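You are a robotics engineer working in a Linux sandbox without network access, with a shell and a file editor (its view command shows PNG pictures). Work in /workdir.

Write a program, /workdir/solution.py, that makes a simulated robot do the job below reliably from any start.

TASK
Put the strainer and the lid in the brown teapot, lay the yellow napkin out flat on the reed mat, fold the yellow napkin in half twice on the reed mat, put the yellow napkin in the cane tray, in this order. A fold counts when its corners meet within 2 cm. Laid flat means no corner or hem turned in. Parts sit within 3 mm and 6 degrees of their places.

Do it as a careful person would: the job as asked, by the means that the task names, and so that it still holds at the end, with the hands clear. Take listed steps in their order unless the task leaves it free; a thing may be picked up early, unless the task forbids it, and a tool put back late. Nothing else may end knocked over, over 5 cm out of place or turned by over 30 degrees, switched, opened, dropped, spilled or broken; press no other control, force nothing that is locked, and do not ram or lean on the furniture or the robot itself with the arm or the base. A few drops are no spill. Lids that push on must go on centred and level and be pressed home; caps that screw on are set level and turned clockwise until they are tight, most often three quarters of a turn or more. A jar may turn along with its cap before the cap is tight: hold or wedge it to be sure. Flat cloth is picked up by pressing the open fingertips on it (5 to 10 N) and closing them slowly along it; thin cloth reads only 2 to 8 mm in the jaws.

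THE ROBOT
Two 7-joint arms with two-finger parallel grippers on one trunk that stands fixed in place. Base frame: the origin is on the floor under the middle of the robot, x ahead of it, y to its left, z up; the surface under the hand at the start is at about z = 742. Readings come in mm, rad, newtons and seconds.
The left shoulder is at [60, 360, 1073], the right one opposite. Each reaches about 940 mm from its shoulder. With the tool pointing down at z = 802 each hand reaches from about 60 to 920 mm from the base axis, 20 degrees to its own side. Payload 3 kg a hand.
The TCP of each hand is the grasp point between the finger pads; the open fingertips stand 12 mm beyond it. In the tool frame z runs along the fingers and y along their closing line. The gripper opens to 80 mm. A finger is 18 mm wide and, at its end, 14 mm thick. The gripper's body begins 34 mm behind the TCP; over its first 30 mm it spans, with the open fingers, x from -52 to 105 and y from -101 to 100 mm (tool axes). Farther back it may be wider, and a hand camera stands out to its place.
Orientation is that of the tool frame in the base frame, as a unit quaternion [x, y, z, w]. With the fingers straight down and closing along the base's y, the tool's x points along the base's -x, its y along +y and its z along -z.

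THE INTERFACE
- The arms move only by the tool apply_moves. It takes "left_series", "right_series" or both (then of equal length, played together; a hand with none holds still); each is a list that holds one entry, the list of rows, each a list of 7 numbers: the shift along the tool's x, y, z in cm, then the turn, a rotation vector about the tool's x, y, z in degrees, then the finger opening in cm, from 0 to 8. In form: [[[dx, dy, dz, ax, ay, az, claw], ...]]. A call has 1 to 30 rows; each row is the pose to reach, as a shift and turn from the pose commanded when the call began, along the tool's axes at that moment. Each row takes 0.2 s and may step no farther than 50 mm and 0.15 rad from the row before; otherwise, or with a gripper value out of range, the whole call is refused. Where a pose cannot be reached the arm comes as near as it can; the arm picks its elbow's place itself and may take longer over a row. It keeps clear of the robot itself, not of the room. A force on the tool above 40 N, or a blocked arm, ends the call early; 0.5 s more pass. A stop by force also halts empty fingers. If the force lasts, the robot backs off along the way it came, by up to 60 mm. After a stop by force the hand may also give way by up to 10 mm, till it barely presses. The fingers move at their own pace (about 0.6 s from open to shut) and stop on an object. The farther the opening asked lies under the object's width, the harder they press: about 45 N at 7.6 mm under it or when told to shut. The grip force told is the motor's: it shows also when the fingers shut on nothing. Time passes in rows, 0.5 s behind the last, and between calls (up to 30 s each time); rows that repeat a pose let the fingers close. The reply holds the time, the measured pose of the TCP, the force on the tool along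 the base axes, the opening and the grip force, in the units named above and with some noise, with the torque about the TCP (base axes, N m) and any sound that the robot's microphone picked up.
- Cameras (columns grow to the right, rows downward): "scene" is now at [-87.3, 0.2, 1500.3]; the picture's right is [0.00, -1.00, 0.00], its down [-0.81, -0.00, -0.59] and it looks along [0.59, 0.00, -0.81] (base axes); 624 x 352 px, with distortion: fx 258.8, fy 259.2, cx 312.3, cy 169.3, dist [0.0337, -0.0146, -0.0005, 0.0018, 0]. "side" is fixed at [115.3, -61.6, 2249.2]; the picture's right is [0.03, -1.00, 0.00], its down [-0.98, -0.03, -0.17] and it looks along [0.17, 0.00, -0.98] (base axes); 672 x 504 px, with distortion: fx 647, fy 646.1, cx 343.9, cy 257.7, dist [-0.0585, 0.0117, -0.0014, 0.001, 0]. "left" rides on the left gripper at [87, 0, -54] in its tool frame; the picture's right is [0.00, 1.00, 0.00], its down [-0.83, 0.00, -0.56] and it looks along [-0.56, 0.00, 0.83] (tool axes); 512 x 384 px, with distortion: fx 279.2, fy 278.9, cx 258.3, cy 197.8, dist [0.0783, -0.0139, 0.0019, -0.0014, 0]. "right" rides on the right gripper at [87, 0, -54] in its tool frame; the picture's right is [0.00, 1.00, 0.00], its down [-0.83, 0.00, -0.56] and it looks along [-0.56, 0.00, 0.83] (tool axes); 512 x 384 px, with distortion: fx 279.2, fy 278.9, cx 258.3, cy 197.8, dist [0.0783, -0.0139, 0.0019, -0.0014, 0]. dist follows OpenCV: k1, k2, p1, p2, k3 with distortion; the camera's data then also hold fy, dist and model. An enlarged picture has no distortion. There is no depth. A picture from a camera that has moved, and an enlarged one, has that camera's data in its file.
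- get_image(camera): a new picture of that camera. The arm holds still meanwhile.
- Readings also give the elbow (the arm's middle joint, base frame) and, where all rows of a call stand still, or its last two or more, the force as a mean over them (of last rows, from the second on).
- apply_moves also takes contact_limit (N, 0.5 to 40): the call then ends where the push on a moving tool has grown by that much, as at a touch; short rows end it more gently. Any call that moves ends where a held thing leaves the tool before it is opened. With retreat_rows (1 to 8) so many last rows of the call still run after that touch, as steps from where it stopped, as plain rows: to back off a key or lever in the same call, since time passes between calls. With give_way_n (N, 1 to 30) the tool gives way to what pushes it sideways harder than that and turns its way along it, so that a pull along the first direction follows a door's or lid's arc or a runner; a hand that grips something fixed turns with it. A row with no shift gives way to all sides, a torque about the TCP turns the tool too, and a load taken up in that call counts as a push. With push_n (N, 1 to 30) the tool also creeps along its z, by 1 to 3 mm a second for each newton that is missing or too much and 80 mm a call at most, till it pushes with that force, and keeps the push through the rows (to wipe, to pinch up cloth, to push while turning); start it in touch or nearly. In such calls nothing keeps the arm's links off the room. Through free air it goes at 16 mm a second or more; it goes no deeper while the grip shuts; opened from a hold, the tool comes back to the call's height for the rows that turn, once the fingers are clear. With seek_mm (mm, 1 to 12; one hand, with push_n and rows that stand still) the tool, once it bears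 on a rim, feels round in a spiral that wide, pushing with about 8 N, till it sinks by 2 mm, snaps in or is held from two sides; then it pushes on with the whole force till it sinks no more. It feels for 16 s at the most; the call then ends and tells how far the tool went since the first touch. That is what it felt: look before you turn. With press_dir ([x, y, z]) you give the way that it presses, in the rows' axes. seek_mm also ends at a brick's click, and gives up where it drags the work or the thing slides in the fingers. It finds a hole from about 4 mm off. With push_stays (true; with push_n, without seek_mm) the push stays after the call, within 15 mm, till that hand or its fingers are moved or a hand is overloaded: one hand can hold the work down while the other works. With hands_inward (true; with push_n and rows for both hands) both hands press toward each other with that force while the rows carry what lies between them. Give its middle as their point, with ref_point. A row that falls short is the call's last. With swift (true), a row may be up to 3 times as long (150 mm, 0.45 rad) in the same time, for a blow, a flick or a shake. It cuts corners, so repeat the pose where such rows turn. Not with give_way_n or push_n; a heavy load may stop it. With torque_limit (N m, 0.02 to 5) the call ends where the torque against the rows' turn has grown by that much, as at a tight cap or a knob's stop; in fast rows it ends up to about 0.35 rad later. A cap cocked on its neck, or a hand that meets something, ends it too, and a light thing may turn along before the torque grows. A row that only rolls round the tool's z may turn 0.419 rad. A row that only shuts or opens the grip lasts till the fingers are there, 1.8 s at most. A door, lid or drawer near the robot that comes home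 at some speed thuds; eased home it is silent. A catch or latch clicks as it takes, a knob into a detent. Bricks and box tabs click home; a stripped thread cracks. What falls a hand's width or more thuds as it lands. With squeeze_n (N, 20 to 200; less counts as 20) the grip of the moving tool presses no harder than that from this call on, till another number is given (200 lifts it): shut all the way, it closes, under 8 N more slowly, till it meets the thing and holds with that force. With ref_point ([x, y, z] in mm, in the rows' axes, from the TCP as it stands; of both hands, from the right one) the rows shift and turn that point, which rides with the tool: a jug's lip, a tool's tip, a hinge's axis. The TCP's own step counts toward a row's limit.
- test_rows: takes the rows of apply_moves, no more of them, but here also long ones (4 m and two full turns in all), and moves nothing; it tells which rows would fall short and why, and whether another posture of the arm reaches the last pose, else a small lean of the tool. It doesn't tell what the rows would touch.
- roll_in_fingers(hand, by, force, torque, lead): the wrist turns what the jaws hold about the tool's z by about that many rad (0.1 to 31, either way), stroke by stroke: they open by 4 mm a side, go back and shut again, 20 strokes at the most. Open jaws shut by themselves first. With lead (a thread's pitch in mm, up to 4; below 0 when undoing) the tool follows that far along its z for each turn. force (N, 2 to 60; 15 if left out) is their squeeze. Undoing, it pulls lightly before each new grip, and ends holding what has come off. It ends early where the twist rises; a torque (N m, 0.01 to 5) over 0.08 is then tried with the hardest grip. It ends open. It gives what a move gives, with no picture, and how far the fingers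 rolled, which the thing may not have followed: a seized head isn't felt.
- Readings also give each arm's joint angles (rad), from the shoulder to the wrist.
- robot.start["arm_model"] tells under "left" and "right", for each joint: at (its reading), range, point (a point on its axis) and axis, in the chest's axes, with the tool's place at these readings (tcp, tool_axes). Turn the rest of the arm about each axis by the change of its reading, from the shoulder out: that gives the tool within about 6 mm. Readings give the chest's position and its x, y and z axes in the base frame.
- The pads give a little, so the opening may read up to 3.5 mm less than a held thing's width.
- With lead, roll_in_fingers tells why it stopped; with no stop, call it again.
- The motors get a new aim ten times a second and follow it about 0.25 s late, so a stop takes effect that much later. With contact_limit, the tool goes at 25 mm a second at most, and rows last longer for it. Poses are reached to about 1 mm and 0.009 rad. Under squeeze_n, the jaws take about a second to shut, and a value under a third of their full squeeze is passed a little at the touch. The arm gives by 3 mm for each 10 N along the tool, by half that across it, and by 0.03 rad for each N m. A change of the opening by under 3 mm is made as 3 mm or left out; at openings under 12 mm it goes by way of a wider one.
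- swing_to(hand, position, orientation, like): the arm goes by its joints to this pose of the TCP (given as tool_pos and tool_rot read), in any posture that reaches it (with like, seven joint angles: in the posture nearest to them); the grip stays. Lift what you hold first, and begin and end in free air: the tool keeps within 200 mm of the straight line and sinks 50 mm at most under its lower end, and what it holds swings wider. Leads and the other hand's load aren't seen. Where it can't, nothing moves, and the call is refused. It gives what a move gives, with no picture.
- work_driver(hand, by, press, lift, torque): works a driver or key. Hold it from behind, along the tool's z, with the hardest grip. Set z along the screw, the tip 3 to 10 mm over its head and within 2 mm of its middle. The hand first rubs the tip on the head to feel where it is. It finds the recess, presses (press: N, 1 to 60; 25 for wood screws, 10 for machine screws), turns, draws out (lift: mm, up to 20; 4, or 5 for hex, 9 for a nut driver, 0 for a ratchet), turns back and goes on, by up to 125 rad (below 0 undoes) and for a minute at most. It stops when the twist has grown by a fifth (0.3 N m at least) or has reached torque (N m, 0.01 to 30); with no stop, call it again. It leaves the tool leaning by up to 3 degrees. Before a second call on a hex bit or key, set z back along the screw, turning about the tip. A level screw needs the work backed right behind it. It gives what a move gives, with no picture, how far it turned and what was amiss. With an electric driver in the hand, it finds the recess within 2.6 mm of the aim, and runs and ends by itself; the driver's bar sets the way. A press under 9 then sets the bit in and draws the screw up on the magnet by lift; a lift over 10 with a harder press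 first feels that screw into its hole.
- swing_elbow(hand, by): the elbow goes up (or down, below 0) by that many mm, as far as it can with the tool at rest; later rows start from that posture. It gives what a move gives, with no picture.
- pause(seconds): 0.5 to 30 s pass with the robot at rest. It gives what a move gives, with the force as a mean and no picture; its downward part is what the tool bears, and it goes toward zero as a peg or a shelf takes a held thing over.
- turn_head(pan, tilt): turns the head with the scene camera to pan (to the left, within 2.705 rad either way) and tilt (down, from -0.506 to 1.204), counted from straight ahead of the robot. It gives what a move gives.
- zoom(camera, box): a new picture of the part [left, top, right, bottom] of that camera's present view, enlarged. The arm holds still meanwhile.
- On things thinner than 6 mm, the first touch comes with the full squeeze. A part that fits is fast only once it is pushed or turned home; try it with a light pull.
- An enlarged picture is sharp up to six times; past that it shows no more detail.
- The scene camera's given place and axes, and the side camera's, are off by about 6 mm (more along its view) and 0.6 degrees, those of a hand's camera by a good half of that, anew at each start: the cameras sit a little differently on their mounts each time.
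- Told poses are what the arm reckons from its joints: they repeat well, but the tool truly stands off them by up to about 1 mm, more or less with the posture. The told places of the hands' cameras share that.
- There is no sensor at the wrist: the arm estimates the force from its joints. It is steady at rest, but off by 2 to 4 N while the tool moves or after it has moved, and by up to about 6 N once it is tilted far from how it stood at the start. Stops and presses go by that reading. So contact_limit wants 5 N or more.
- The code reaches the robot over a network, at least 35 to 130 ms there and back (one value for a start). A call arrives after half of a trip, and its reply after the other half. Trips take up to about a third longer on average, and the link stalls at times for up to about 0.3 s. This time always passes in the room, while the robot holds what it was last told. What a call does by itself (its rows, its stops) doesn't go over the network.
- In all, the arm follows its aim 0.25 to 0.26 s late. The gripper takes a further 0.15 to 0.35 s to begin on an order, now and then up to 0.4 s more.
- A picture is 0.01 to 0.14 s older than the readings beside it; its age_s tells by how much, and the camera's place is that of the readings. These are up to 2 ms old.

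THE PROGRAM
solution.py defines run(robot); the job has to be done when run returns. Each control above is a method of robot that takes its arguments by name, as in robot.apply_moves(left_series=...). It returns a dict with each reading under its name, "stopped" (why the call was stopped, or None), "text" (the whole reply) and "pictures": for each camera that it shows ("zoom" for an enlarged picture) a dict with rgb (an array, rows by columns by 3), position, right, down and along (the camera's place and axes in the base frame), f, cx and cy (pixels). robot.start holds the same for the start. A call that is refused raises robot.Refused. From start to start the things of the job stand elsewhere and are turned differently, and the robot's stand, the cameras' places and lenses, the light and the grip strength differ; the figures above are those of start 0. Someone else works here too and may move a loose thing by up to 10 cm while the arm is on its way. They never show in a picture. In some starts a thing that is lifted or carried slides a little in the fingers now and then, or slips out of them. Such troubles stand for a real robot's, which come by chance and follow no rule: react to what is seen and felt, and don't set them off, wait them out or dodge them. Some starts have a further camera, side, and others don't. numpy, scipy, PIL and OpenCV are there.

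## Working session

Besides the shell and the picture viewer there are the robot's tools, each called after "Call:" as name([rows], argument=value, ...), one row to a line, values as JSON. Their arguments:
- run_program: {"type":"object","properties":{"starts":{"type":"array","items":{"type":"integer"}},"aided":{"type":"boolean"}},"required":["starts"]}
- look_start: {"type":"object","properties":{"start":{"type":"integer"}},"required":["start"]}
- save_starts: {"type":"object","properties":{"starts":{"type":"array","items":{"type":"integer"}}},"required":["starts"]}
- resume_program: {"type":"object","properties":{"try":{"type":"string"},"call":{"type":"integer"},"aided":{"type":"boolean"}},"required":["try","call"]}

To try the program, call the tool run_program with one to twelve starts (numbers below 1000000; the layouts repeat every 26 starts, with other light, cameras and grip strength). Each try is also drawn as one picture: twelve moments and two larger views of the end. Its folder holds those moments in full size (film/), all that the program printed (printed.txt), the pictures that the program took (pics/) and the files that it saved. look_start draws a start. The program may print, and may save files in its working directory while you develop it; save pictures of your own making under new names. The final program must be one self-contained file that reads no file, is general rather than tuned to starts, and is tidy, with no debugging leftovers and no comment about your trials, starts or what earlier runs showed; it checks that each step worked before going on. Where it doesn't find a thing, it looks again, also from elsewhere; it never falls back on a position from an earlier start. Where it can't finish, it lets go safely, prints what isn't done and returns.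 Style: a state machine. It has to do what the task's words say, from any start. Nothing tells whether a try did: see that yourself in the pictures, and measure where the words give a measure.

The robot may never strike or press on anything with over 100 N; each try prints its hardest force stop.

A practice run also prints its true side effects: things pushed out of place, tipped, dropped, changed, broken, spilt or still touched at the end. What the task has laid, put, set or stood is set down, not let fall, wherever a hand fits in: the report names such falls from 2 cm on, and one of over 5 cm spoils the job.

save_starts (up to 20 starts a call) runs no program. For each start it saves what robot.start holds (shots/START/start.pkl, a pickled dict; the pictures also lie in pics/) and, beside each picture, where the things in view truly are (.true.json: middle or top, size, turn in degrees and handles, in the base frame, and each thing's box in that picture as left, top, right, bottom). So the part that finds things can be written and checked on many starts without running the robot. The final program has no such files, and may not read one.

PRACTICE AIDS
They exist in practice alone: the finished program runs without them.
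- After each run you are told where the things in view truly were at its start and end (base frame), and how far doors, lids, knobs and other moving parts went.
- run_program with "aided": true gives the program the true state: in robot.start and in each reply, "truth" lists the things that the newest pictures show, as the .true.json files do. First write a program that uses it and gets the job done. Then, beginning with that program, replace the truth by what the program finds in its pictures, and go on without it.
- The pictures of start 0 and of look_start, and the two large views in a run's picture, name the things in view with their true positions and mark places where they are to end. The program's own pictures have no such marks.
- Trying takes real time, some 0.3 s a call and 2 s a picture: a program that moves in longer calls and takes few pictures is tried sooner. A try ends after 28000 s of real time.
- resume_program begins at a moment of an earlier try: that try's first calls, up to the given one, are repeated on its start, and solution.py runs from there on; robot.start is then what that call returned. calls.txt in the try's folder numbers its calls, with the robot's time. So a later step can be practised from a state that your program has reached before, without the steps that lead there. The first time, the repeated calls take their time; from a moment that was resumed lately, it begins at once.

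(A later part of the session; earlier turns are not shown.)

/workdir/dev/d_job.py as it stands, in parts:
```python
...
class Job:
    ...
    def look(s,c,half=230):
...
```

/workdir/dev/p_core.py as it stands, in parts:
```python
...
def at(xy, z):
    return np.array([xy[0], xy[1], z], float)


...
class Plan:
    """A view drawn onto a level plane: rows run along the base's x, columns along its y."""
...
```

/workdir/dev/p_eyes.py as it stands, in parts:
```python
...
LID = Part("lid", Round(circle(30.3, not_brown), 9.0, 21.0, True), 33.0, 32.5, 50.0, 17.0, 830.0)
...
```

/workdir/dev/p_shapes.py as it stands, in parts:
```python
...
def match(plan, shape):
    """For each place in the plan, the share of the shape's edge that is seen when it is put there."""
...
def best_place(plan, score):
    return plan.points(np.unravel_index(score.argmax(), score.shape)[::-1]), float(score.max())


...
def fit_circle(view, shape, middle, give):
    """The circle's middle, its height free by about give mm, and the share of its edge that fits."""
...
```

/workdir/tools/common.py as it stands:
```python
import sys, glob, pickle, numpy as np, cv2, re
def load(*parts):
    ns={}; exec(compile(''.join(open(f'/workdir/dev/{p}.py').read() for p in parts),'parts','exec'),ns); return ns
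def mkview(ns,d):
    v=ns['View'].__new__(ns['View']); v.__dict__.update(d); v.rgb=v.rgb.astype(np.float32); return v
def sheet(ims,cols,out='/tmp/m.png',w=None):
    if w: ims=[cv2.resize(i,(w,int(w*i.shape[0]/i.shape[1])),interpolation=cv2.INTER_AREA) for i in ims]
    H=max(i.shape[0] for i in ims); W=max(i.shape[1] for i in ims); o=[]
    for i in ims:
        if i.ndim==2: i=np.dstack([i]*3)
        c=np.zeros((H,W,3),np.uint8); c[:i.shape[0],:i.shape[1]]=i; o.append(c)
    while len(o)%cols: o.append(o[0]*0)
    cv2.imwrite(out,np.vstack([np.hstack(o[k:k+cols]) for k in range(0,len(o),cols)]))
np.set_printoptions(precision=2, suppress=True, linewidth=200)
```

Call:
run_program(starts=[0,1,2,3,5,7,9,11,12,14,15,25], aided=true)

```text
start 0: the program ran to its end; ended at 140 s after 108 calls; force stops 0; side effects: none; picture: runs/017_start0/film.png
truly, at the start (base frame, mm): teapot strainer middle [595.0, 253.0, 768.0], turned -26.0 degrees; brown teapot lid middle [694.0, 322.0, 756.0], turned -24.0 degrees; yellow napkin middle [403.0, 375.0, 759.0], its own corners [[319.0, 367.0, 741.0], [335.0, 291.0, 741.0], [491.0, 331.0, 741.0], [369.0, 393.0, 760.0]], 21% lying open; reed mat top [465.0, -20.0, 742.0], turned 0.0 degrees; tea tray top [447.0, -370.0, 745.0], turned -90.0 degrees; brown teapot middle [570.0, -370.0, 785.0], turned -90.0 degrees; cane tray middle [447.0, -370.0, 751.0], turned -90.0 degrees
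truly, at the end (base frame, mm): teapot strainer middle [571.0, -373.0, 808.0], turned -25.0 degrees; brown teapot lid middle [572.0, -373.0, 846.0], turned -24.0 degrees; yellow napkin middle [403.0, 375.0, 759.0], its own corners [[319.0, 367.0, 741.0], [335.0, 291.0, 741.0], [491.0, 331.0, 741.0], [369.0, 393.0, 760.0]], 21% lying open; reed mat top [465.0, -20.0, 742.0], turned 0.0 degrees; tea tray top [447.0, -370.0, 745.0], turned -90.0 degrees; brown teapot middle [570.0, -370.0, 785.0], turned -90.0 degrees; cane tray middle [447.0, -370.0, 751.0], turned -90.0 degrees
steps 2 t 139.5

start 1: the program ran to its end; ended at 181 s after 146 calls; force stops 0; side effects: none; picture: runs/017_start1/film.png
truly, at the start (base frame, mm): teapot strainer middle [743.0, 131.0, 768.0], turned 114.0 degrees; brown teapot lid middle [642.0, 342.0, 756.0], turned 41.0 degrees; yellow napkin middle [364.0, 312.0, 758.0], its own corners [[295.0, 344.0, 741.0], [331.0, 262.0, 741.0], [465.0, 257.0, 747.0], [418.0, 421.0, 742.0]], 27% lying open; reed mat top [465.0, -20.0, 742.0], turned 0.0 degrees; tea tray top [447.0, -370.0, 745.0], turned -90.0 degrees; brown teapot middle [570.0, -370.0, 785.0], turned -90.0 degrees; cane tray middle [447.0, -370.0, 751.0], turned -90.0 degrees
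truly, at the end (base frame, mm): teapot strainer middle [569.0, -373.0, 808.0], turned 114.0 degrees; brown teapot lid middle [584.0, -21.0, 758.0], turned 41.0 degrees; yellow napkin middle [364.0, 312.0, 758.0], its own corners [[295.0, 344.0, 741.0], [331.0, 262.0, 741.0], [465.0, 257.0, 747.0], [418.0, 421.0, 742.0]], 27% lying open; reed mat top [465.0, -20.0, 742.0], turned 0.0 degrees; tea tray top [447.0, -370.0, 745.0], turned -90.0 degrees; brown teapot middle [570.0, -371.0, 785.0], turned -91.0 degrees; cane tray middle [447.0, -370.0, 751.0], turned -90.0 degrees
Stuck gripping the lid did not work
steps 1 t 181.1

start 2: the program ran to its end; ended at 190 s after 149 calls; force stops 0; side effects: none; picture: runs/017_start2/film.png
truly, at the start (base frame, mm): teapot strainer middle [825.0, 313.0, 768.0], turned -67.0 degrees; brown teapot lid middle [873.0, 181.0, 756.0], turned 48.0 degrees; yellow napkin middle [636.0, 244.0, 759.0], its own corners [[555.0, 237.0, 741.0], [596.0, 149.0, 741.0], [758.0, 221.0, 741.0], [583.0, 259.0, 760.0]], 23% lying open; reed mat top [715.0, -120.0, 742.0], turned 0.0 degrees; tea tray top [697.0, -470.0, 745.0], turned -90.0 degrees; small oil dish middle [762.0, 950.0, 751.0], turned -90.0 degrees
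truly, at the end (base frame, mm): teapot strainer middle [819.0, -474.0, 808.0], turned -67.0 degrees; brown teapot lid middle [598.0, -30.0, 758.0], turned 48.0 degrees; yellow napkin middle [636.0, 244.0, 759.0], its own corners [[555.0, 237.0, 741.0], [596.0, 149.0, 741.0], [758.0, 221.0, 741.0], [583.0, 259.0, 760.0]], 23% lying open; reed mat top [715.0, -120.0, 742.0], turned 0.0 degrees; tea tray top [697.0, -470.0, 745.0], turned -90.0 degrees; cane tray middle [697.0, -470.0, 751.0], turned -90.0 degrees; brown teapot middle [820.0, -472.0, 785.0], turned -92.0 degrees
Stuck gripping the lid did not work
steps 1 t 190.0

start 3: the program ran to its end; ended at 136 s after 100 calls; force stops 0; side effects: none; picture: runs/017_start3/film.png
truly, at the start (base frame, mm): teapot strainer middle [745.0, 172.0, 768.0], turned 36.0 degrees; brown teapot lid middle [713.0, 301.0, 756.0], turned 14.0 degrees; yellow napkin middle [530.0, 237.0, 762.0], its own corners [[446.0, 222.0, 744.0], [519.0, 162.0, 741.0], [651.0, 236.0, 741.0], [490.0, 254.0, 777.0]], 23% lying open; reed mat top [615.0, -120.0, 742.0], turned 0.0 degrees; tea tray top [597.0, -470.0, 745.0], turned -90.0 degrees; brown teapot middle [720.0, -470.0, 785.0], turned -90.0 degrees; cane tray middle [597.0, -470.0, 751.0], turned -90.0 degrees
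truly, at the end (base frame, mm): teapot strainer middle [720.0, -473.0, 808.0], turned 36.0 degrees; brown teapot lid middle [720.0, -474.0, 846.0], turned 14.0 degrees; yellow napkin middle [530.0, 237.0, 762.0], its own corners [[446.0, 222.0, 744.0], [519.0, 162.0, 741.0], [651.0, 236.0, 741.0], [490.0, 254.0, 777.0]], 23% lying open; reed mat top [615.0, -120.0, 742.0], turned 0.0 degrees; tea tray top [597.0, -470.0, 745.0], turned -90.0 degrees; brown teapot middle [720.0, -470.0, 785.0], turned -90.0 degrees; cane tray middle [597.0, -470.0, 751.0], turned -90.0 degrees
steps 2 t 135.5

start 5: the program ran to its end; ended at 126 s after 85 calls; force stops 0; side effects: none; picture: runs/017_start5/film.png
truly, at the start (base frame, mm): teapot strainer middle [739.0, 324.0, 768.0], turned 4.0 degrees; brown teapot lid middle [672.0, 449.0, 756.0], turned 21.0 degrees; yellow napkin middle [452.0, 451.0, 761.0], its own corners [[372.0, 447.0, 749.0], [439.0, 372.0, 741.0], [556.0, 428.0, 741.0], [403.0, 488.0, 764.0]], 21% lying open; reed mat top [515.0, 80.0, 742.0], turned 0.0 degrees; tea tray top [497.0, -270.0, 745.0], turned -90.0 degrees; brown teapot middle [620.0, -270.0, 785.0], turned -90.0 degrees; cane tray middle [497.0, -270.0, 751.0], turned -90.0 degrees
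truly, at the end (base frame, mm): teapot strainer middle [620.0, -273.0, 808.0], turned 6.0 degrees; brown teapot lid middle [619.0, -274.0, 846.0], turned 26.0 degrees; yellow napkin middle [452.0, 451.0, 761.0], its own corners [[372.0, 447.0, 749.0], [439.0, 372.0, 741.0], [556.0, 428.0, 741.0], [403.0, 488.0, 764.0]], 21% lying open; reed mat top [515.0, 80.0, 742.0], turned 0.0 degrees; tea tray top [497.0, -270.0, 745.0], turned -90.0 degrees; brown teapot middle [620.0, -270.0, 785.0], turned -90.0 degrees; cane tray middle [497.0, -270.0, 751.0], turned -90.0 degrees
steps 2 t 125.8

start 7: the program ran to its end; ended at 137 s after 108 calls; force stops 0; side effects: none; picture: runs/017_start7/film.png
truly, at the start (base frame, mm): teapot strainer middle [672.0, 234.0, 768.0], turned -63.0 degrees; brown teapot lid middle [681.0, 424.0, 756.0], turned 13.0 degrees; yellow napkin middle [468.0, 339.0, 760.0], its own corners [[391.0, 335.0, 741.0], [465.0, 270.0, 741.0], [586.0, 335.0, 741.0], [418.0, 376.0, 759.0]], 22% lying open; reed mat top [565.0, -20.0, 742.0], turned 0.0 degrees; tea tray top [547.0, -370.0, 745.0], turned -90.0 degrees
truly, at the end (base frame, mm): teapot strainer middle [668.0, -374.0, 808.0], turned -58.0 degrees; brown teapot lid middle [667.0, -374.0, 846.0], turned 13.0 degrees; yellow napkin middle [468.0, 339.0, 760.0], its own corners [[391.0, 335.0, 741.0], [465.0, 270.0, 741.0], [586.0, 335.0, 741.0], [418.0, 376.0, 759.0]], 22% lying open; reed mat top [565.0, -20.0, 742.0], turned 0.0 degrees; tea tray top [547.0, -370.0, 745.0], turned -90.0 degrees; brown teapot middle [669.0, -371.0, 785.0], turned -89.0 degrees; cane tray middle [547.0, -370.0, 751.0], turned -90.0 degrees
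steps 2 t 136.6

start 9: the program ran to its end; ended at 115 s after 82 calls; force stops 0; side effects: none; picture: runs/017_start9/film.png
truly, at the start (base frame, mm): teapot strainer middle [791.0, 246.0, 768.0], turned -126.0 degrees; brown teapot lid middle [676.0, 387.0, 756.0], turned 84.0 degrees; yellow napkin middle [511.0, 308.0, 761.0], its own corners [[429.0, 308.0, 741.0], [483.0, 249.0, 741.0], [607.0, 260.0, 757.0], [477.0, 340.0, 777.0]], 23% lying open; reed mat top [565.0, -70.0, 742.0], turned 0.0 degrees; tea tray top [547.0, -420.0, 745.0], turned -90.0 degrees
truly, at the end (base frame, mm): teapot strainer middle [669.0, -424.0, 808.0], turned -124.0 degrees; brown teapot lid middle [669.0, -424.0, 846.0], turned 84.0 degrees; yellow napkin middle [511.0, 308.0, 761.0], its own corners [[429.0, 308.0, 741.0], [483.0, 249.0, 741.0], [607.0, 260.0, 757.0], [477.0, 340.0, 777.0]], 23% lying open; reed mat top [565.0, -70.0, 742.0], turned 0.0 degrees; tea tray top [547.0, -420.0, 745.0], turned -90.0 degrees; brown teapot middle [670.0, -421.0, 785.0], turned -90.0 degrees; cane tray middle [547.0, -420.0, 751.0], turned -90.0 degrees
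steps 2 t 114.8

start 11: the program ran to its end; ended at 108 s after 72 calls; force stops 0; side effects: none; picture: runs/017_start11/film.png
truly, at the start (base frame, mm): teapot strainer middle [730.0, 142.0, 768.0], turned -138.0 degrees; brown teapot lid middle [897.0, 165.0, 756.0], turned -134.0 degrees; yellow napkin middle [552.0, 264.0, 760.0], its own corners [[460.0, 298.0, 741.0], [471.0, 221.0, 741.0], [663.0, 229.0, 741.0], [519.0, 305.0, 763.0]], 23% lying open; reed mat top [615.0, -120.0, 742.0], turned 0.0 degrees; tea tray top [597.0, -470.0, 745.0], turned -90.0 degrees; cane tray middle [597.0, -470.0, 751.0], turned -90.0 degrees; brown teapot middle [720.0, -470.0, 785.0], turned -90.0 degrees
truly, at the end (base frame, mm): teapot strainer middle [720.0, -475.0, 808.0], turned -139.0 degrees; brown teapot lid middle [720.0, -476.0, 846.0], turned -134.0 degrees; yellow napkin middle [552.0, 264.0, 760.0], its own corners [[460.0, 298.0, 741.0], [471.0, 221.0, 741.0], [663.0, 229.0, 741.0], [519.0, 305.0, 763.0]], 23% lying open; reed mat top [615.0, -120.0, 742.0], turned 0.0 degrees; tea tray top [597.0, -470.0, 745.0], turned -90.0 degrees; brown teapot middle [720.0, -472.0, 785.0], turned -90.0 degrees; cane tray middle [597.0, -470.0, 751.0], turned -90.0 degrees
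steps 2 t 108.3

start 12: the program ran to its end; ended at 110 s after 72 calls; force stops 0; side effects: none; picture: runs/017_start12/film.png
truly, at the start (base frame, mm): teapot strainer middle [683.0, 409.0, 768.0], turned 153.0 degrees; brown teapot lid middle [635.0, 519.0, 756.0], turned 27.0 degrees; yellow napkin middle [462.0, 452.0, 760.0], its own corners [[375.0, 452.0, 741.0], [428.0, 376.0, 741.0], [565.0, 411.0, 745.0], [427.0, 477.0, 774.0]], 20% lying open; reed mat top [565.0, 80.0, 742.0], turned 0.0 degrees; tea tray top [547.0, -270.0, 745.0], turned -90.0 degrees; brown teapot middle [670.0, -270.0, 785.0], turned -90.0 degrees; cane tray middle [547.0, -270.0, 751.0], turned -90.0 degrees
truly, at the end (base frame, mm): teapot strainer middle [669.0, -273.0, 808.0], turned 150.0 degrees; brown teapot lid middle [669.0, -274.0, 846.0], turned 27.0 degrees; yellow napkin middle [462.0, 452.0, 760.0], its own corners [[375.0, 452.0, 741.0], [428.0, 376.0, 741.0], [565.0, 411.0, 745.0], [427.0, 477.0, 774.0]], 20% lying open; reed mat top [565.0, 80.0, 742.0], turned 0.0 degrees; tea tray top [547.0, -270.0, 745.0], turned -90.0 degrees; brown teapot middle [670.0, -270.0, 785.0], turned -90.0 degrees; cane tray middle [547.0, -270.0, 751.0], turned -90.0 degrees
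steps 2 t 109.8

start 14: the program ran to its end; ended at 180 s after 142 calls; force stops 0; side effects: none; picture: runs/017_start14/film.png
truly, at the start (base frame, mm): teapot strainer middle [752.0, 294.0, 768.0], turned -12.0 degrees; brown teapot lid middle [891.0, 312.0, 756.0], turned -159.0 degrees; yellow napkin middle [546.0, 314.0, 760.0], its own corners [[459.0, 313.0, 741.0], [513.0, 248.0, 741.0], [636.0, 261.0, 748.0], [536.0, 359.0, 774.0]], 22% lying open; reed mat top [615.0, -20.0, 742.0], turned 0.0 degrees; tea tray top [597.0, -370.0, 745.0], turned -90.0 degrees; cane tray middle [597.0, -370.0, 751.0], turned -90.0 degrees; brown teapot middle [720.0, -370.0, 785.0], turned -90.0 degrees
truly, at the end (base frame, mm): teapot strainer middle [720.0, -375.0, 808.0], turned -12.0 degrees; brown teapot lid middle [588.0, -20.0, 758.0], turned -153.0 degrees; yellow napkin middle [546.0, 314.0, 760.0], its own corners [[459.0, 313.0, 741.0], [513.0, 248.0, 741.0], [636.0, 261.0, 748.0], [536.0, 359.0, 774.0]], 22% lying open; reed mat top [615.0, -20.0, 742.0], turned 0.0 degrees; tea tray top [597.0, -370.0, 745.0], turned -90.0 degrees; brown teapot middle [721.0, -373.0, 785.0], turned -90.0 degrees; cane tray middle [597.0, -370.0, 751.0], turned -90.0 degrees
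Stuck gripping the lid did not work
steps 1 t 179.9

start 15: the program ran to its end; ended at 146 s after 99 calls; force stops 0; side effects: none; picture: runs/017_start15/film.png
truly, at the start (base frame, mm): teapot strainer middle [894.0, 250.0, 768.0], turned -127.0 degrees; brown teapot lid middle [786.0, 396.0, 756.0], turned 27.0 degrees; yellow napkin middle [539.0, 369.0, 760.0], its own corners [[458.0, 358.0, 743.0], [535.0, 302.0, 741.0], [657.0, 359.0, 741.0], [482.0, 436.0, 783.0]], 23% lying open; reed mat top [615.0, 30.0, 742.0], turned 0.0 degrees; tea tray top [597.0, -320.0, 745.0], turned -90.0 degrees; cane tray middle [597.0, -320.0, 751.0], turned -90.0 degrees; brown teapot middle [720.0, -320.0, 785.0], turned -90.0 degrees
truly, at the end (base frame, mm): teapot strainer middle [718.0, -322.0, 808.0], turned -119.0 degrees; brown teapot lid middle [718.0, -321.0, 846.0], turned 27.0 degrees; yellow napkin middle [539.0, 369.0, 760.0], its own corners [[458.0, 358.0, 743.0], [535.0, 302.0, 741.0], [657.0, 359.0, 741.0], [482.0, 436.0, 783.0]], 23% lying open; reed mat top [615.0, 30.0, 742.0], turned 0.0 degrees; tea tray top [597.0, -320.0, 745.0], turned -90.0 degrees; cane tray middle [597.0, -320.0, 751.0], turned -90.0 degrees; brown teapot middle [720.0, -320.0, 785.0], turned -90.0 degrees
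steps 2 t 145.7

start 25: the program ran to its end; ended at 206 s after 160 calls; force stops 0; side effects: none; picture: runs/017_start25/film.png
truly, at the start (base frame, mm): teapot strainer middle [794.0, 28.0, 768.0], turned -100.0 degrees; brown teapot lid middle [895.0, 57.0, 756.0], turned 172.0 degrees; yellow napkin middle [602.0, 105.0, 759.0], its own corners [[505.0, 102.0, 741.0], [543.0, 33.0, 741.0], [682.0, 47.0, 742.0], [584.0, 124.0, 776.0]], 23% lying open; reed mat top [665.0, -270.0, 742.0], turned 0.0 degrees; tea tray top [647.0, -620.0, 745.0], turned -90.0 degrees; cane tray middle [647.0, -620.0, 751.0], turned -90.0 degrees
truly, at the end (base frame, mm): teapot strainer middle [769.0, -623.0, 808.0], turned -101.0 degrees; brown teapot lid middle [606.0, -120.0, 758.0], turned 172.0 degrees; yellow napkin middle [603.0, 105.0, 759.0], its own corners [[505.0, 102.0, 741.0], [543.0, 33.0, 741.0], [682.0, 48.0, 742.0], [585.0, 123.0, 775.0]], 24% lying open; reed mat top [665.0, -270.0, 742.0], turned 0.0 degrees; tea tray top [647.0, -620.0, 745.0], turned -90.0 degrees; cane tray middle [647.0, -620.0, 751.0], turned -90.0 degrees; brown teapot middle [770.0, -620.0, 785.0], turned -90.0 degrees; small oil dish middle [712.0, 800.0, 751.0], turned -90.0 degrees
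Stuck gripping the lid did not work
steps 1 t 205.7
```

```bash
cd /workdir; cut -c1-260 runs/017_start1/log.txt | head -90; echo; cut -c1-260 runs/017_start0/log.txt
```

```text
[0 0s 0] STATE survey
[9 14s 25]    mat [465.1 -20.4] [465.0, -20.0, 742.0] [ 1.1  0.5 -4.9 -0.1 -0.1 -0. ] [ 1.3  2.2  2.5  0.1 -0.2 -0. ]
[11 17s 32]    pot [ 569.7 -371.8] [('rainer', [743.0, 131.0, 768.0], 0), ('ot lid', [642.0, 342.0, 756.0], 0), ('teapot', [570.0, -370.0, 785.0], 0)]
[11 17s 32]    tray [ 470.1 -370.4] 0 [447.0, -370.0, 751.0]
[11 17s 32] STATE find_part
[13 20s 38] STATE pick_part
[16 25s 44]    see [742.6 130.4 740. ] [('rainer', [743.0, 131.0, 768.0], 0)]
[18 28s 50]    moved {'contact_limit': 7} L[742.7 130.5 800.8] F[-1.5  0.2  1.4] o79.9
[19 28s 52]    see [743.9 130.3 740. ] [('rainer', [743.0, 131.0, 768.0], 0)]
[20 30s 55] STATE set_part_on_mat
[23 34s 66]    STOP stopped in row 4 (left hand): the force on the tool changed by as much as was asked; the c [58.3, 79.9]
[23 34s 66]    moved {'contact_limit': 5} L[585.8 -20.6 803. ] F[-0.2 -0.3 -0.2] o58.3
[24 36s 69] STATE pick_part
[27 41s 77]    see [583.9 -20.9 742. ] [('rainer', [585.0, -21.0, 770.0], 0)]
[29 44s 81]    moved {'contact_limit': 7} R[584.8 -21.1 801.8] F[0.5 1.1 0.9] o79.9
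[30 44s 82]    see [583.6 -20.6 742.5] [('rainer', [585.0, -21.0, 770.0], 0)]
[31 46s 85] STATE seat_part
[35 50s 96]    pot [ 568.5 -373.4] [('rainer', [570.0, -322.0, 863.0], 0), ('ot lid', [642.0, 342.0, 756.0], 0), ('teapot', [570.0, -370.0, 785.0], 0)]
[38 56s 106]    STOP stopped in row 12 (right hand): the force on the tool changed by as much as was asked; the [79.9, 58.3]
[38 56s 106]    moved {'contact_limit': 6} R[ 568.6 -373.5  839.7] F[-0.1  0.2  1.2] o58.3
[39 58s 109] STATE check_seat ('rainer', [569.0, -373.0, 808.0], 0) ('ot lid', [642.0, 342.0, 756.0], 0) ('teapot', [570.0, -371.0, 785.0], 0)
[41 60s 114] STATE find_part
[43 63s 121] STATE pick_part
[46 67s 126]    see [642.5 341.9 740. ] [('ot lid', [642.0, 342.0, 756.0], 0)]
[48 70s 130]    moved {'contact_limit': 7} L[642.8 341.5 772.1] F[-0.9 -0.1  2.5] o49.9
[49 70s 132]    see [642.2 342.  741.1] [('ot lid', [642.0, 342.0, 756.0], 0)]
[50 72s 135] STATE set_part_on_mat
[53 78s 146]    STOP stopped in row 4 (left hand): the force on the tool changed by as much as was asked; the c [16.8, 79.9]
[53 78s 146]    moved {'contact_limit': 5} L[585.7 -21.2 774. ] F[-2.3  2.   2. ] o16.8
[54 80s 148] STATE pick_part
[57 84s 156]    see [582.5 -20.5 742. ] [('ot lid', [584.0, -21.0, 758.0], 0)]
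[59 87s 159]    moved {'contact_limit': 7} R[578.7 -20.3 774.2] F[ 0.6 -0.6  1. ] o49.9
[60 87s 160]    see None [('ot lid', [584.0, -21.0, 758.0], 0)]
[61 89s 162] STATE pick_part
[64 92s 167]    see [582.6 -20.9 742. ] [('ot lid', [584.0, -21.0, 758.0], 0)]
[66 94s 170]    moved {'contact_limit': 7} R[579.  -20.2 774.8] F[ 1.1 -0.2  1.4] o49.9
[67 94s 171]    see None [('ot lid', [584.0, -21.0, 758.0], 0)]
[68 96s 173] STATE pick_part
[71 99s 177]    see [582.4 -20.8 742. ] [('ot lid', [584.0, -21.0, 758.0], 0)]
[73 102s 181]    moved {'contact_limit': 7} R[578.5 -20.4 774.7] F[ 0.2 -0.2  0.9] o49.9
[74 102s 182]    see None [('ot lid', [584.0, -21.0, 758.0], 0)]
[75 104s 184] STATE pick_part
[78 106s 189]    see [582.5 -20.6 742. ] [('ot lid', [584.0, -21.0, 758.0], 0)]
[80 109s 191]    moved {'contact_limit': 7} R[578.6 -20.2 775.2] F[ 0.2 -1.3  1. ] o49.9
[81 109s 192]    see None [('ot lid', [584.0, -21.0, 758.0], 0)]
[82 111s 194] STATE pick_part
[85 114s 198]    see [582.6 -20.5 742. ] [('ot lid', [584.0, -21.0, 758.0], 0)]
[87 117s 202]    moved {'contact_limit': 7} R[579.  -20.2 774.9] F[ 0.4 -0.2  0.4] o49.9
[88 117s 203]    see None [('ot lid', [584.0, -21.0, 758.0], 0)]
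[89 119s 204] STATE pick_part
[92 121s 209]    see [582.4 -20.7 742. ] [('ot lid', [584.0, -21.0, 758.0], 0)]
[94 124s 212]    moved {'contact_limit': 7} R[578.6 -20.3 774.7] F[-1.1  0.4  1.5] o49.9
[95 124s 214]    see None [('ot lid', [584.0, -21.0, 758.0], 0)]
[96 126s 215] STATE pick_part
[99 129s 220]    see [582.6 -20.5 742. ] [('ot lid', [584.0, -21.0, 758.0], 0)]
[101 132s 223]    moved {'contact_limit': 7} R[578.9 -20.5 774.4] F[ 1.7 -1.   0.7] o49.9
[102 132s 224]    see None [('ot lid', [584.0, -21.0, 758.0], 0)]
[103 133s 226] STATE pick_part
[106 136s 230]    see [582.6 -20.7 742. ] [('ot lid', [584.0, -21.0, 758.0], 0)]
[108 139s 233]    moved {'contact_limit': 7} R[578.9 -20.2 774.4] F[0.4 1.4 1.5] o49.9
[109 139s 235]    see None [('ot lid', [584.0, -21.0, 758.0], 0)]
[110 141s 236] STATE pick_part
[113 143s 241]    see [582.8 -20.5 742. ] [('ot lid', [584.0, -21.0, 758.0], 0)]
[115 146s 244]    moved {'contact_limit': 7} R[579.1 -20.2 774.6] F[1.2 1.7 0.8] o49.9
[116 146s 245]    see None [('ot lid', [584.0, -21.0, 758.0], 0)]
[117 148s 247] STATE pick_part
[120 151s 251]    see [582.6 -20.3 742. ] [('ot lid', [584.0, -21.0, 758.0], 0)]
[122 154s 254]    moved {'contact_limit': 7} R[578.7 -19.8 774.6] F[0.8 1.  1.1] o49.9
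[123 154s 256]    see None [('ot lid', [584.0, -21.0, 758.0], 0)]
[124 155s 257] STATE pick_part
[127 158s 261]    see [582.7 -20.6 742. ] [('ot lid', [584.0, -21.0, 758.0], 0)]
[129 161s 265]    moved {'contact_limit': 7} R[579.  -20.1 774.6] F[-0.5 -0.8  1.4] o49.9
[130 161s 266]    see None [('ot lid', [584.0, -21.0, 758.0], 0)]
[131 163s 268] STATE pick_part
[134 166s 271]    see [582.6 -20.7 742. ] [('ot lid', [584.0, -21.0, 758.0], 0)]
[136 168s 274]    moved {'contact_limit': 7} R[578.7 -20.6 774.5] F[ 0.4 -0.9  1.1] o49.9
[137 168s 276]    see None [('ot lid', [584.0, -21.0, 758.0], 0)]
[138 170s 277] STATE pick_part
[141 173s 281]    see [582.7 -20.8 742. ] [('ot lid', [584.0, -21.0, 758.0], 0)]
[143 176s 283]    moved {'contact_limit': 7} R[578.8 -20.9 775.1] F[ 1.2 -0.2  0.8] o49.9
[144 176s 284]    see None [('ot lid', [584.0, -21.0, 758.0], 0)]
[145 178s 286] STATE pick_part
[145 178s 286] STUCK gripping the lid did not work
[146 181s 290] END 1 open 0.27 near 145 all 191 [[295, 344, 741], [331, 262, 741], [465, 257, 747], [418, 421, 742]]

[0 0s 0] STATE survey
[9 14s 25]    mat [465.8 -20.7] [465.0, -20.0, 742.0] [ 0.8  3.3 -0.4 -0.  -0.1 -0.1] [ 5.3  3.3 -4.1 -0.2 -0.3  0.1]
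[11 18s 32]    pot [ 569.2 -373. ] [('rainer', [595.0, 253.0, 768.0], 0), ('ot lid', [694.0, 322.0, 756.0], 0), ('teapot', [570.0, -370.0, 785.0], 0)]
[11 18s 32]    tray [ 465.8 -370.7] 0 [447.0, -370.0, 751.0]
[11 18s 32] STATE find_part
[13 21s 37] STATE pick_part
[16 25s 43]    see [593.7 254.  742.1] [('rainer', [595.0, 253.0, 768.0], 0)]
[18 28s 47]    moved {'contact_limit': 7} L[593.4 254.  802.1] F[ 0.5 -3.8  1.5] o80.0
[19 28s 49]    see [595.4 253.9 740.9] [('rainer', [595.0, 253.0, 768.0], 0)]
[20 30s 54] STATE set_part_on_mat
[22 32s 61]    STOP stopped in row 7 (left hand): the held thing left the tool; the commanded pose is now the  [52.9, 80.0]
[22 32s 61] STATE part_slipped ('rainer', [587.0, 1.0, 770.0], 0) ('ot lid', [694.0, 322.0, 756.0], 0) ('teapot', [570.0, -370.0, 785.0], 0)
[23 34s 62] STATE find_part
[25 36s 67] STATE pick_part
[28 41s 76]    see [588.4  -0.  742. ] [('rainer', [587.0, 1.0, 770.0], 0)]
[30 43s 79]    moved {'contact_limit': 7} R[588.3   0.5 802.7] F[-0.3  0.3 -0.6] o80.0
[31 43s 80]    see [588.8  -0.  742. ] [('rainer', [587.0, 1.0, 770.0], 0)]
[32 46s 84] STATE seat_part
[36 50s 95]    pot [ 571.4 -373.4] [('rainer', [569.0, -322.0, 863.0], 0), ('ot lid', [694.0, 322.0, 756.0], 0), ('teapot', [570.0, -370.0, 785.0], 0)]
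[39 55s 106]    STOP stopped in row 12 (right hand): the force on the tool changed by as much as was asked; the [79.5, 58.2]
[39 55s 106]    moved {'contact_limit': 6} R[ 571.3 -372.6  840.8] F[-1.3  0.4 -0.9] o58.2
[40 57s 108] STATE check_seat ('rainer', [571.0, -373.0, 808.0], 0) ('ot lid', [694.0, 322.0, 756.0], 0) ('teapot', [570.0, -370.0, 785.0], 0)
[42 59s 113] STATE find_part
[44 63s 119] STATE pick_part
[47 66s 124]    see [694.7 322.6 741.1] [('ot lid', [694.0, 322.0, 756.0], 0)]
[49 69s 128]    moved {'contact_limit': 7} L[693.6 322.2 773.2] F[ 1.3 -2.6 -2.5] o49.5
[50 69s 130]    see [694.9 322.9 741.2] [('ot lid', [694.0, 322.0, 756.0], 0)]
[51 72s 134] STATE set_part_on_mat
[54 76s 143]    STOP stopped in row 4 (left hand): the force on the tool changed by as much as was asked; the c [16.8, 80.0]
[54 76s 143]    moved {'contact_limit': 5} L[583.8 -20.8 775.1] F[-0.2 -3.1 -0.5] o16.8
[55 78s 145] STATE pick_part
[58 83s 152]    see [585.7 -21.3 742. ] [('ot lid', [584.0, -21.0, 758.0], 0)]
[60 86s 155]    moved {'contact_limit': 7} R[586.4 -22.6 772.7] F[-1.3  1.  -1.7] o50.0
[61 86s 156]    see None [('ot lid', [584.0, -21.0, 758.0], 0)]
[62 87s 159] STATE pick_part
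[65 90s 163]    see [585.8 -21.4 742. ] [('ot lid', [584.0, -21.0, 758.0], 0)]
[67 93s 167]    moved {'contact_limit': 7} R[585.9 -22.5 772.9] F[-0.5  0.6  0.4] o50.0
[68 93s 168]    see None [('ot lid', [584.0, -21.0, 758.0], 0)]
[69 94s 170] STATE pick_part
[72 97s 174]    see [585.6 -21.3 742. ] [('ot lid', [584.0, -21.0, 758.0], 0)]
[74 100s 178]    moved {'contact_limit': 7} R[585.9 -22.3 772.5] F[-1.3  0.   0.7] o50.0
[75 100s 179]    see None [('ot lid', [584.0, -21.0, 758.0], 0)]
[76 102s 181] STATE pick_part
[79 104s 185]    see [585.6 -21.1 742. ] [('ot lid', [584.0, -21.0, 758.0], 0)]
[81 107s 188]    moved {'contact_limit': 7} R[586.3 -21.9 772.4] F[-1.9  0.8  1. ] o50.0
[82 107s 190]    see None [('ot lid', [584.0, -21.0, 758.0], 0)]
[83 109s 191] STATE pick_part
[86 111s 196]    see [585.9 -21.3 742. ] [('ot lid', [584.0, -21.0, 758.0], 0)]
[88 114s 198]    moved {'contact_limit': 7} R[586.9 -22.2 772.4] F[-1.   1.4 -0.9] o50.0
[89 114s 199]    see None [('ot lid', [584.0, -21.0, 758.0], 0)]
[90 116s 201] STATE pick_part
[93 118s 205]    see [585.5 -21.3 742. ] [('ot lid', [584.0, -21.0, 758.0], 0)]
[95 121s 208]    moved {'contact_limit': 7} R[586.7 -22.3 772.7] F[-1.1 -0.4 -1.5] o50.0
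[96 121s 209]    see [585.8 -20.9 742. ] [('ot lid', [584.0, -21.0, 758.0], 0)]
[97 124s 213] STATE seat_part
[101 128s 223]    pot [ 572.7 -373.6] [('rainer', [571.0, -373.0, 808.0], 0), ('ot lid', [573.0, -324.0, 863.0], 0), ('teapot', [570.0, -370.0, 785.0], 0)]
[104 132s 231]    STOP stopped in row 4 (right hand): the force on the tool changed by as much as was asked; the  [79.8, 16.9]
[104 132s 231]    moved {'contact_limit': 6} R[ 572.8 -374.4  860.6] F[-1.   1.5  0.1] o16.9
[105 134s 234] STATE check_seat ('rainer', [571.0, -373.0, 808.0], 0) ('ot lid', [572.0, -373.0, 846.0], 0) ('teapot', [570.0, -370.0, 785.0], 0)
[108 140s 241] END 2 open 0.21 near 138 all 176 [[319, 367, 741], [335, 291, 741], [491, 331, 741], [369, 393, 760]]
```

```bash
cd /workdir; cat >> tools/common.py <<'E'
def allns(): return load('p_head','p_core','p_shapes','p_outline','p_eyes','p_teapot','p_cloth','p_fold','p_job')
def C(T,n): t=T[n]; return np.array(t.get('centre') or t['top'],float)
def bgr(rgb): return np.clip(rgb[:,:,::-1],0,255).astype(np.uint8).copy()
def label(im,t,y=14): cv2.putText(im,t,(2,y),0,.45,(0,0,0),3); cv2.putText(im,t,(2,y),0,.45,(255,255,255),1); return im
def ld(ns,f): d=pickle.load(open(f,'rb')); d['v']=mkview(ns,d['view']); return d
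E
cat > /tmp/t6.py <<'E'
import sys; sys.path.insert(0,'/workdir/tools')
from common import *
ns=allns(); globals().update(ns)
ims=[]
for run in sorted(glob.glob('runs/017*')):
    fs=sorted(glob.glob(run+'/v*_pick_part_right.pkl'))
    for f in fs[-1:]:
        d=ld(ns,f); v=d['v']; L=C(d['truth'],'brown teapot lid')
        pl=Plan(v,L,55,751,0.4); im=bgr(pl.rgb[::-1,::-1]); m,s=fit_circle(v,LID.look.edge,at(L,751),0.1); p2=Plan(v,L,55,751,.7); sp,sh=best_place(p2,match(p2,LID.look.edge))
        ims.append(label(im,f'{run[-7:]} {sh:.2f} {s:.2f} {m[:2]-L[:2]}'))
for run in sorted(glob.glob('runs/017*')):
    fs=sorted(glob.glob(run+'/v*_check_seat_right.pkl'))
    for f in fs[-1:]:
        d=ld(ns,f); v=d['v']; L=C(d['truth'],'teapot strainer')
        pl=Plan(v,L,55,838,0.4); im=bgr(pl.rgb[::-1,::-1]); ims.append(label(im,f"{run[-7:]} {(C(d['truth'],'brown teapot lid')-L)[:2]}"))
sheet(ims,6)
E
python3 /tmp/t6.py; grep -h "tray" runs/017*/log.txt; grep -c slipped runs/017*/log.txt
```

```text
[11 18s 32]    tray [ 465.8 -370.7] 0 [447.0, -370.0, 751.0]
[11 17s 32]    tray [ 470.1 -370.4] 0 [447.0, -370.0, 751.0]
[11 18s 32]    tray [ 614.4 -469.6] 0 [597.0, -470.0, 751.0]
[11 18s 33]    tray [ 570.3 -269.9] 0 [547.0, -270.0, 751.0]
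[11 17s 32]    tray [ 621.4 -368.9] 0 [597.0, -370.0, 751.0]
[11 17s 29]    tray [ 615.4 -320.4] 0 [597.0, -320.0, 751.0]
[14 24s 38]    tray [ 725.3 -469.6] 0 [697.0, -470.0, 751.0]
[11 20s 35]    tray [ 669.6 -619.6] 0 [647.0, -620.0, 751.0]
[11 19s 32]    tray [ 620.  -469.5] 0 [597.0, -470.0, 751.0]
[11 18s 33]    tray [ 518.5 -270.7] 0 [497.0, -270.0, 751.0]
[11 17s 32]    tray [ 570.6 -371.5] 0 [547.0, -370.0, 751.0]
[11 18s 31]    tray [ 554.2 -419.5] 0 [547.0, -420.0, 751.0]
runs/017_start0/log.txt:1
runs/017_start1/log.txt:0
runs/017_start11/log.txt:0
runs/017_start12/log.txt:0
runs/017_start14/log.txt:0
runs/017_start15/log.txt:2
runs/017_start2/log.txt:0
runs/017_start25/log.txt:0
runs/017_start3/log.txt:0
runs/017_start5/log.txt:2
runs/017_start7/log.txt:1
runs/017_start9/log.txt:0
```

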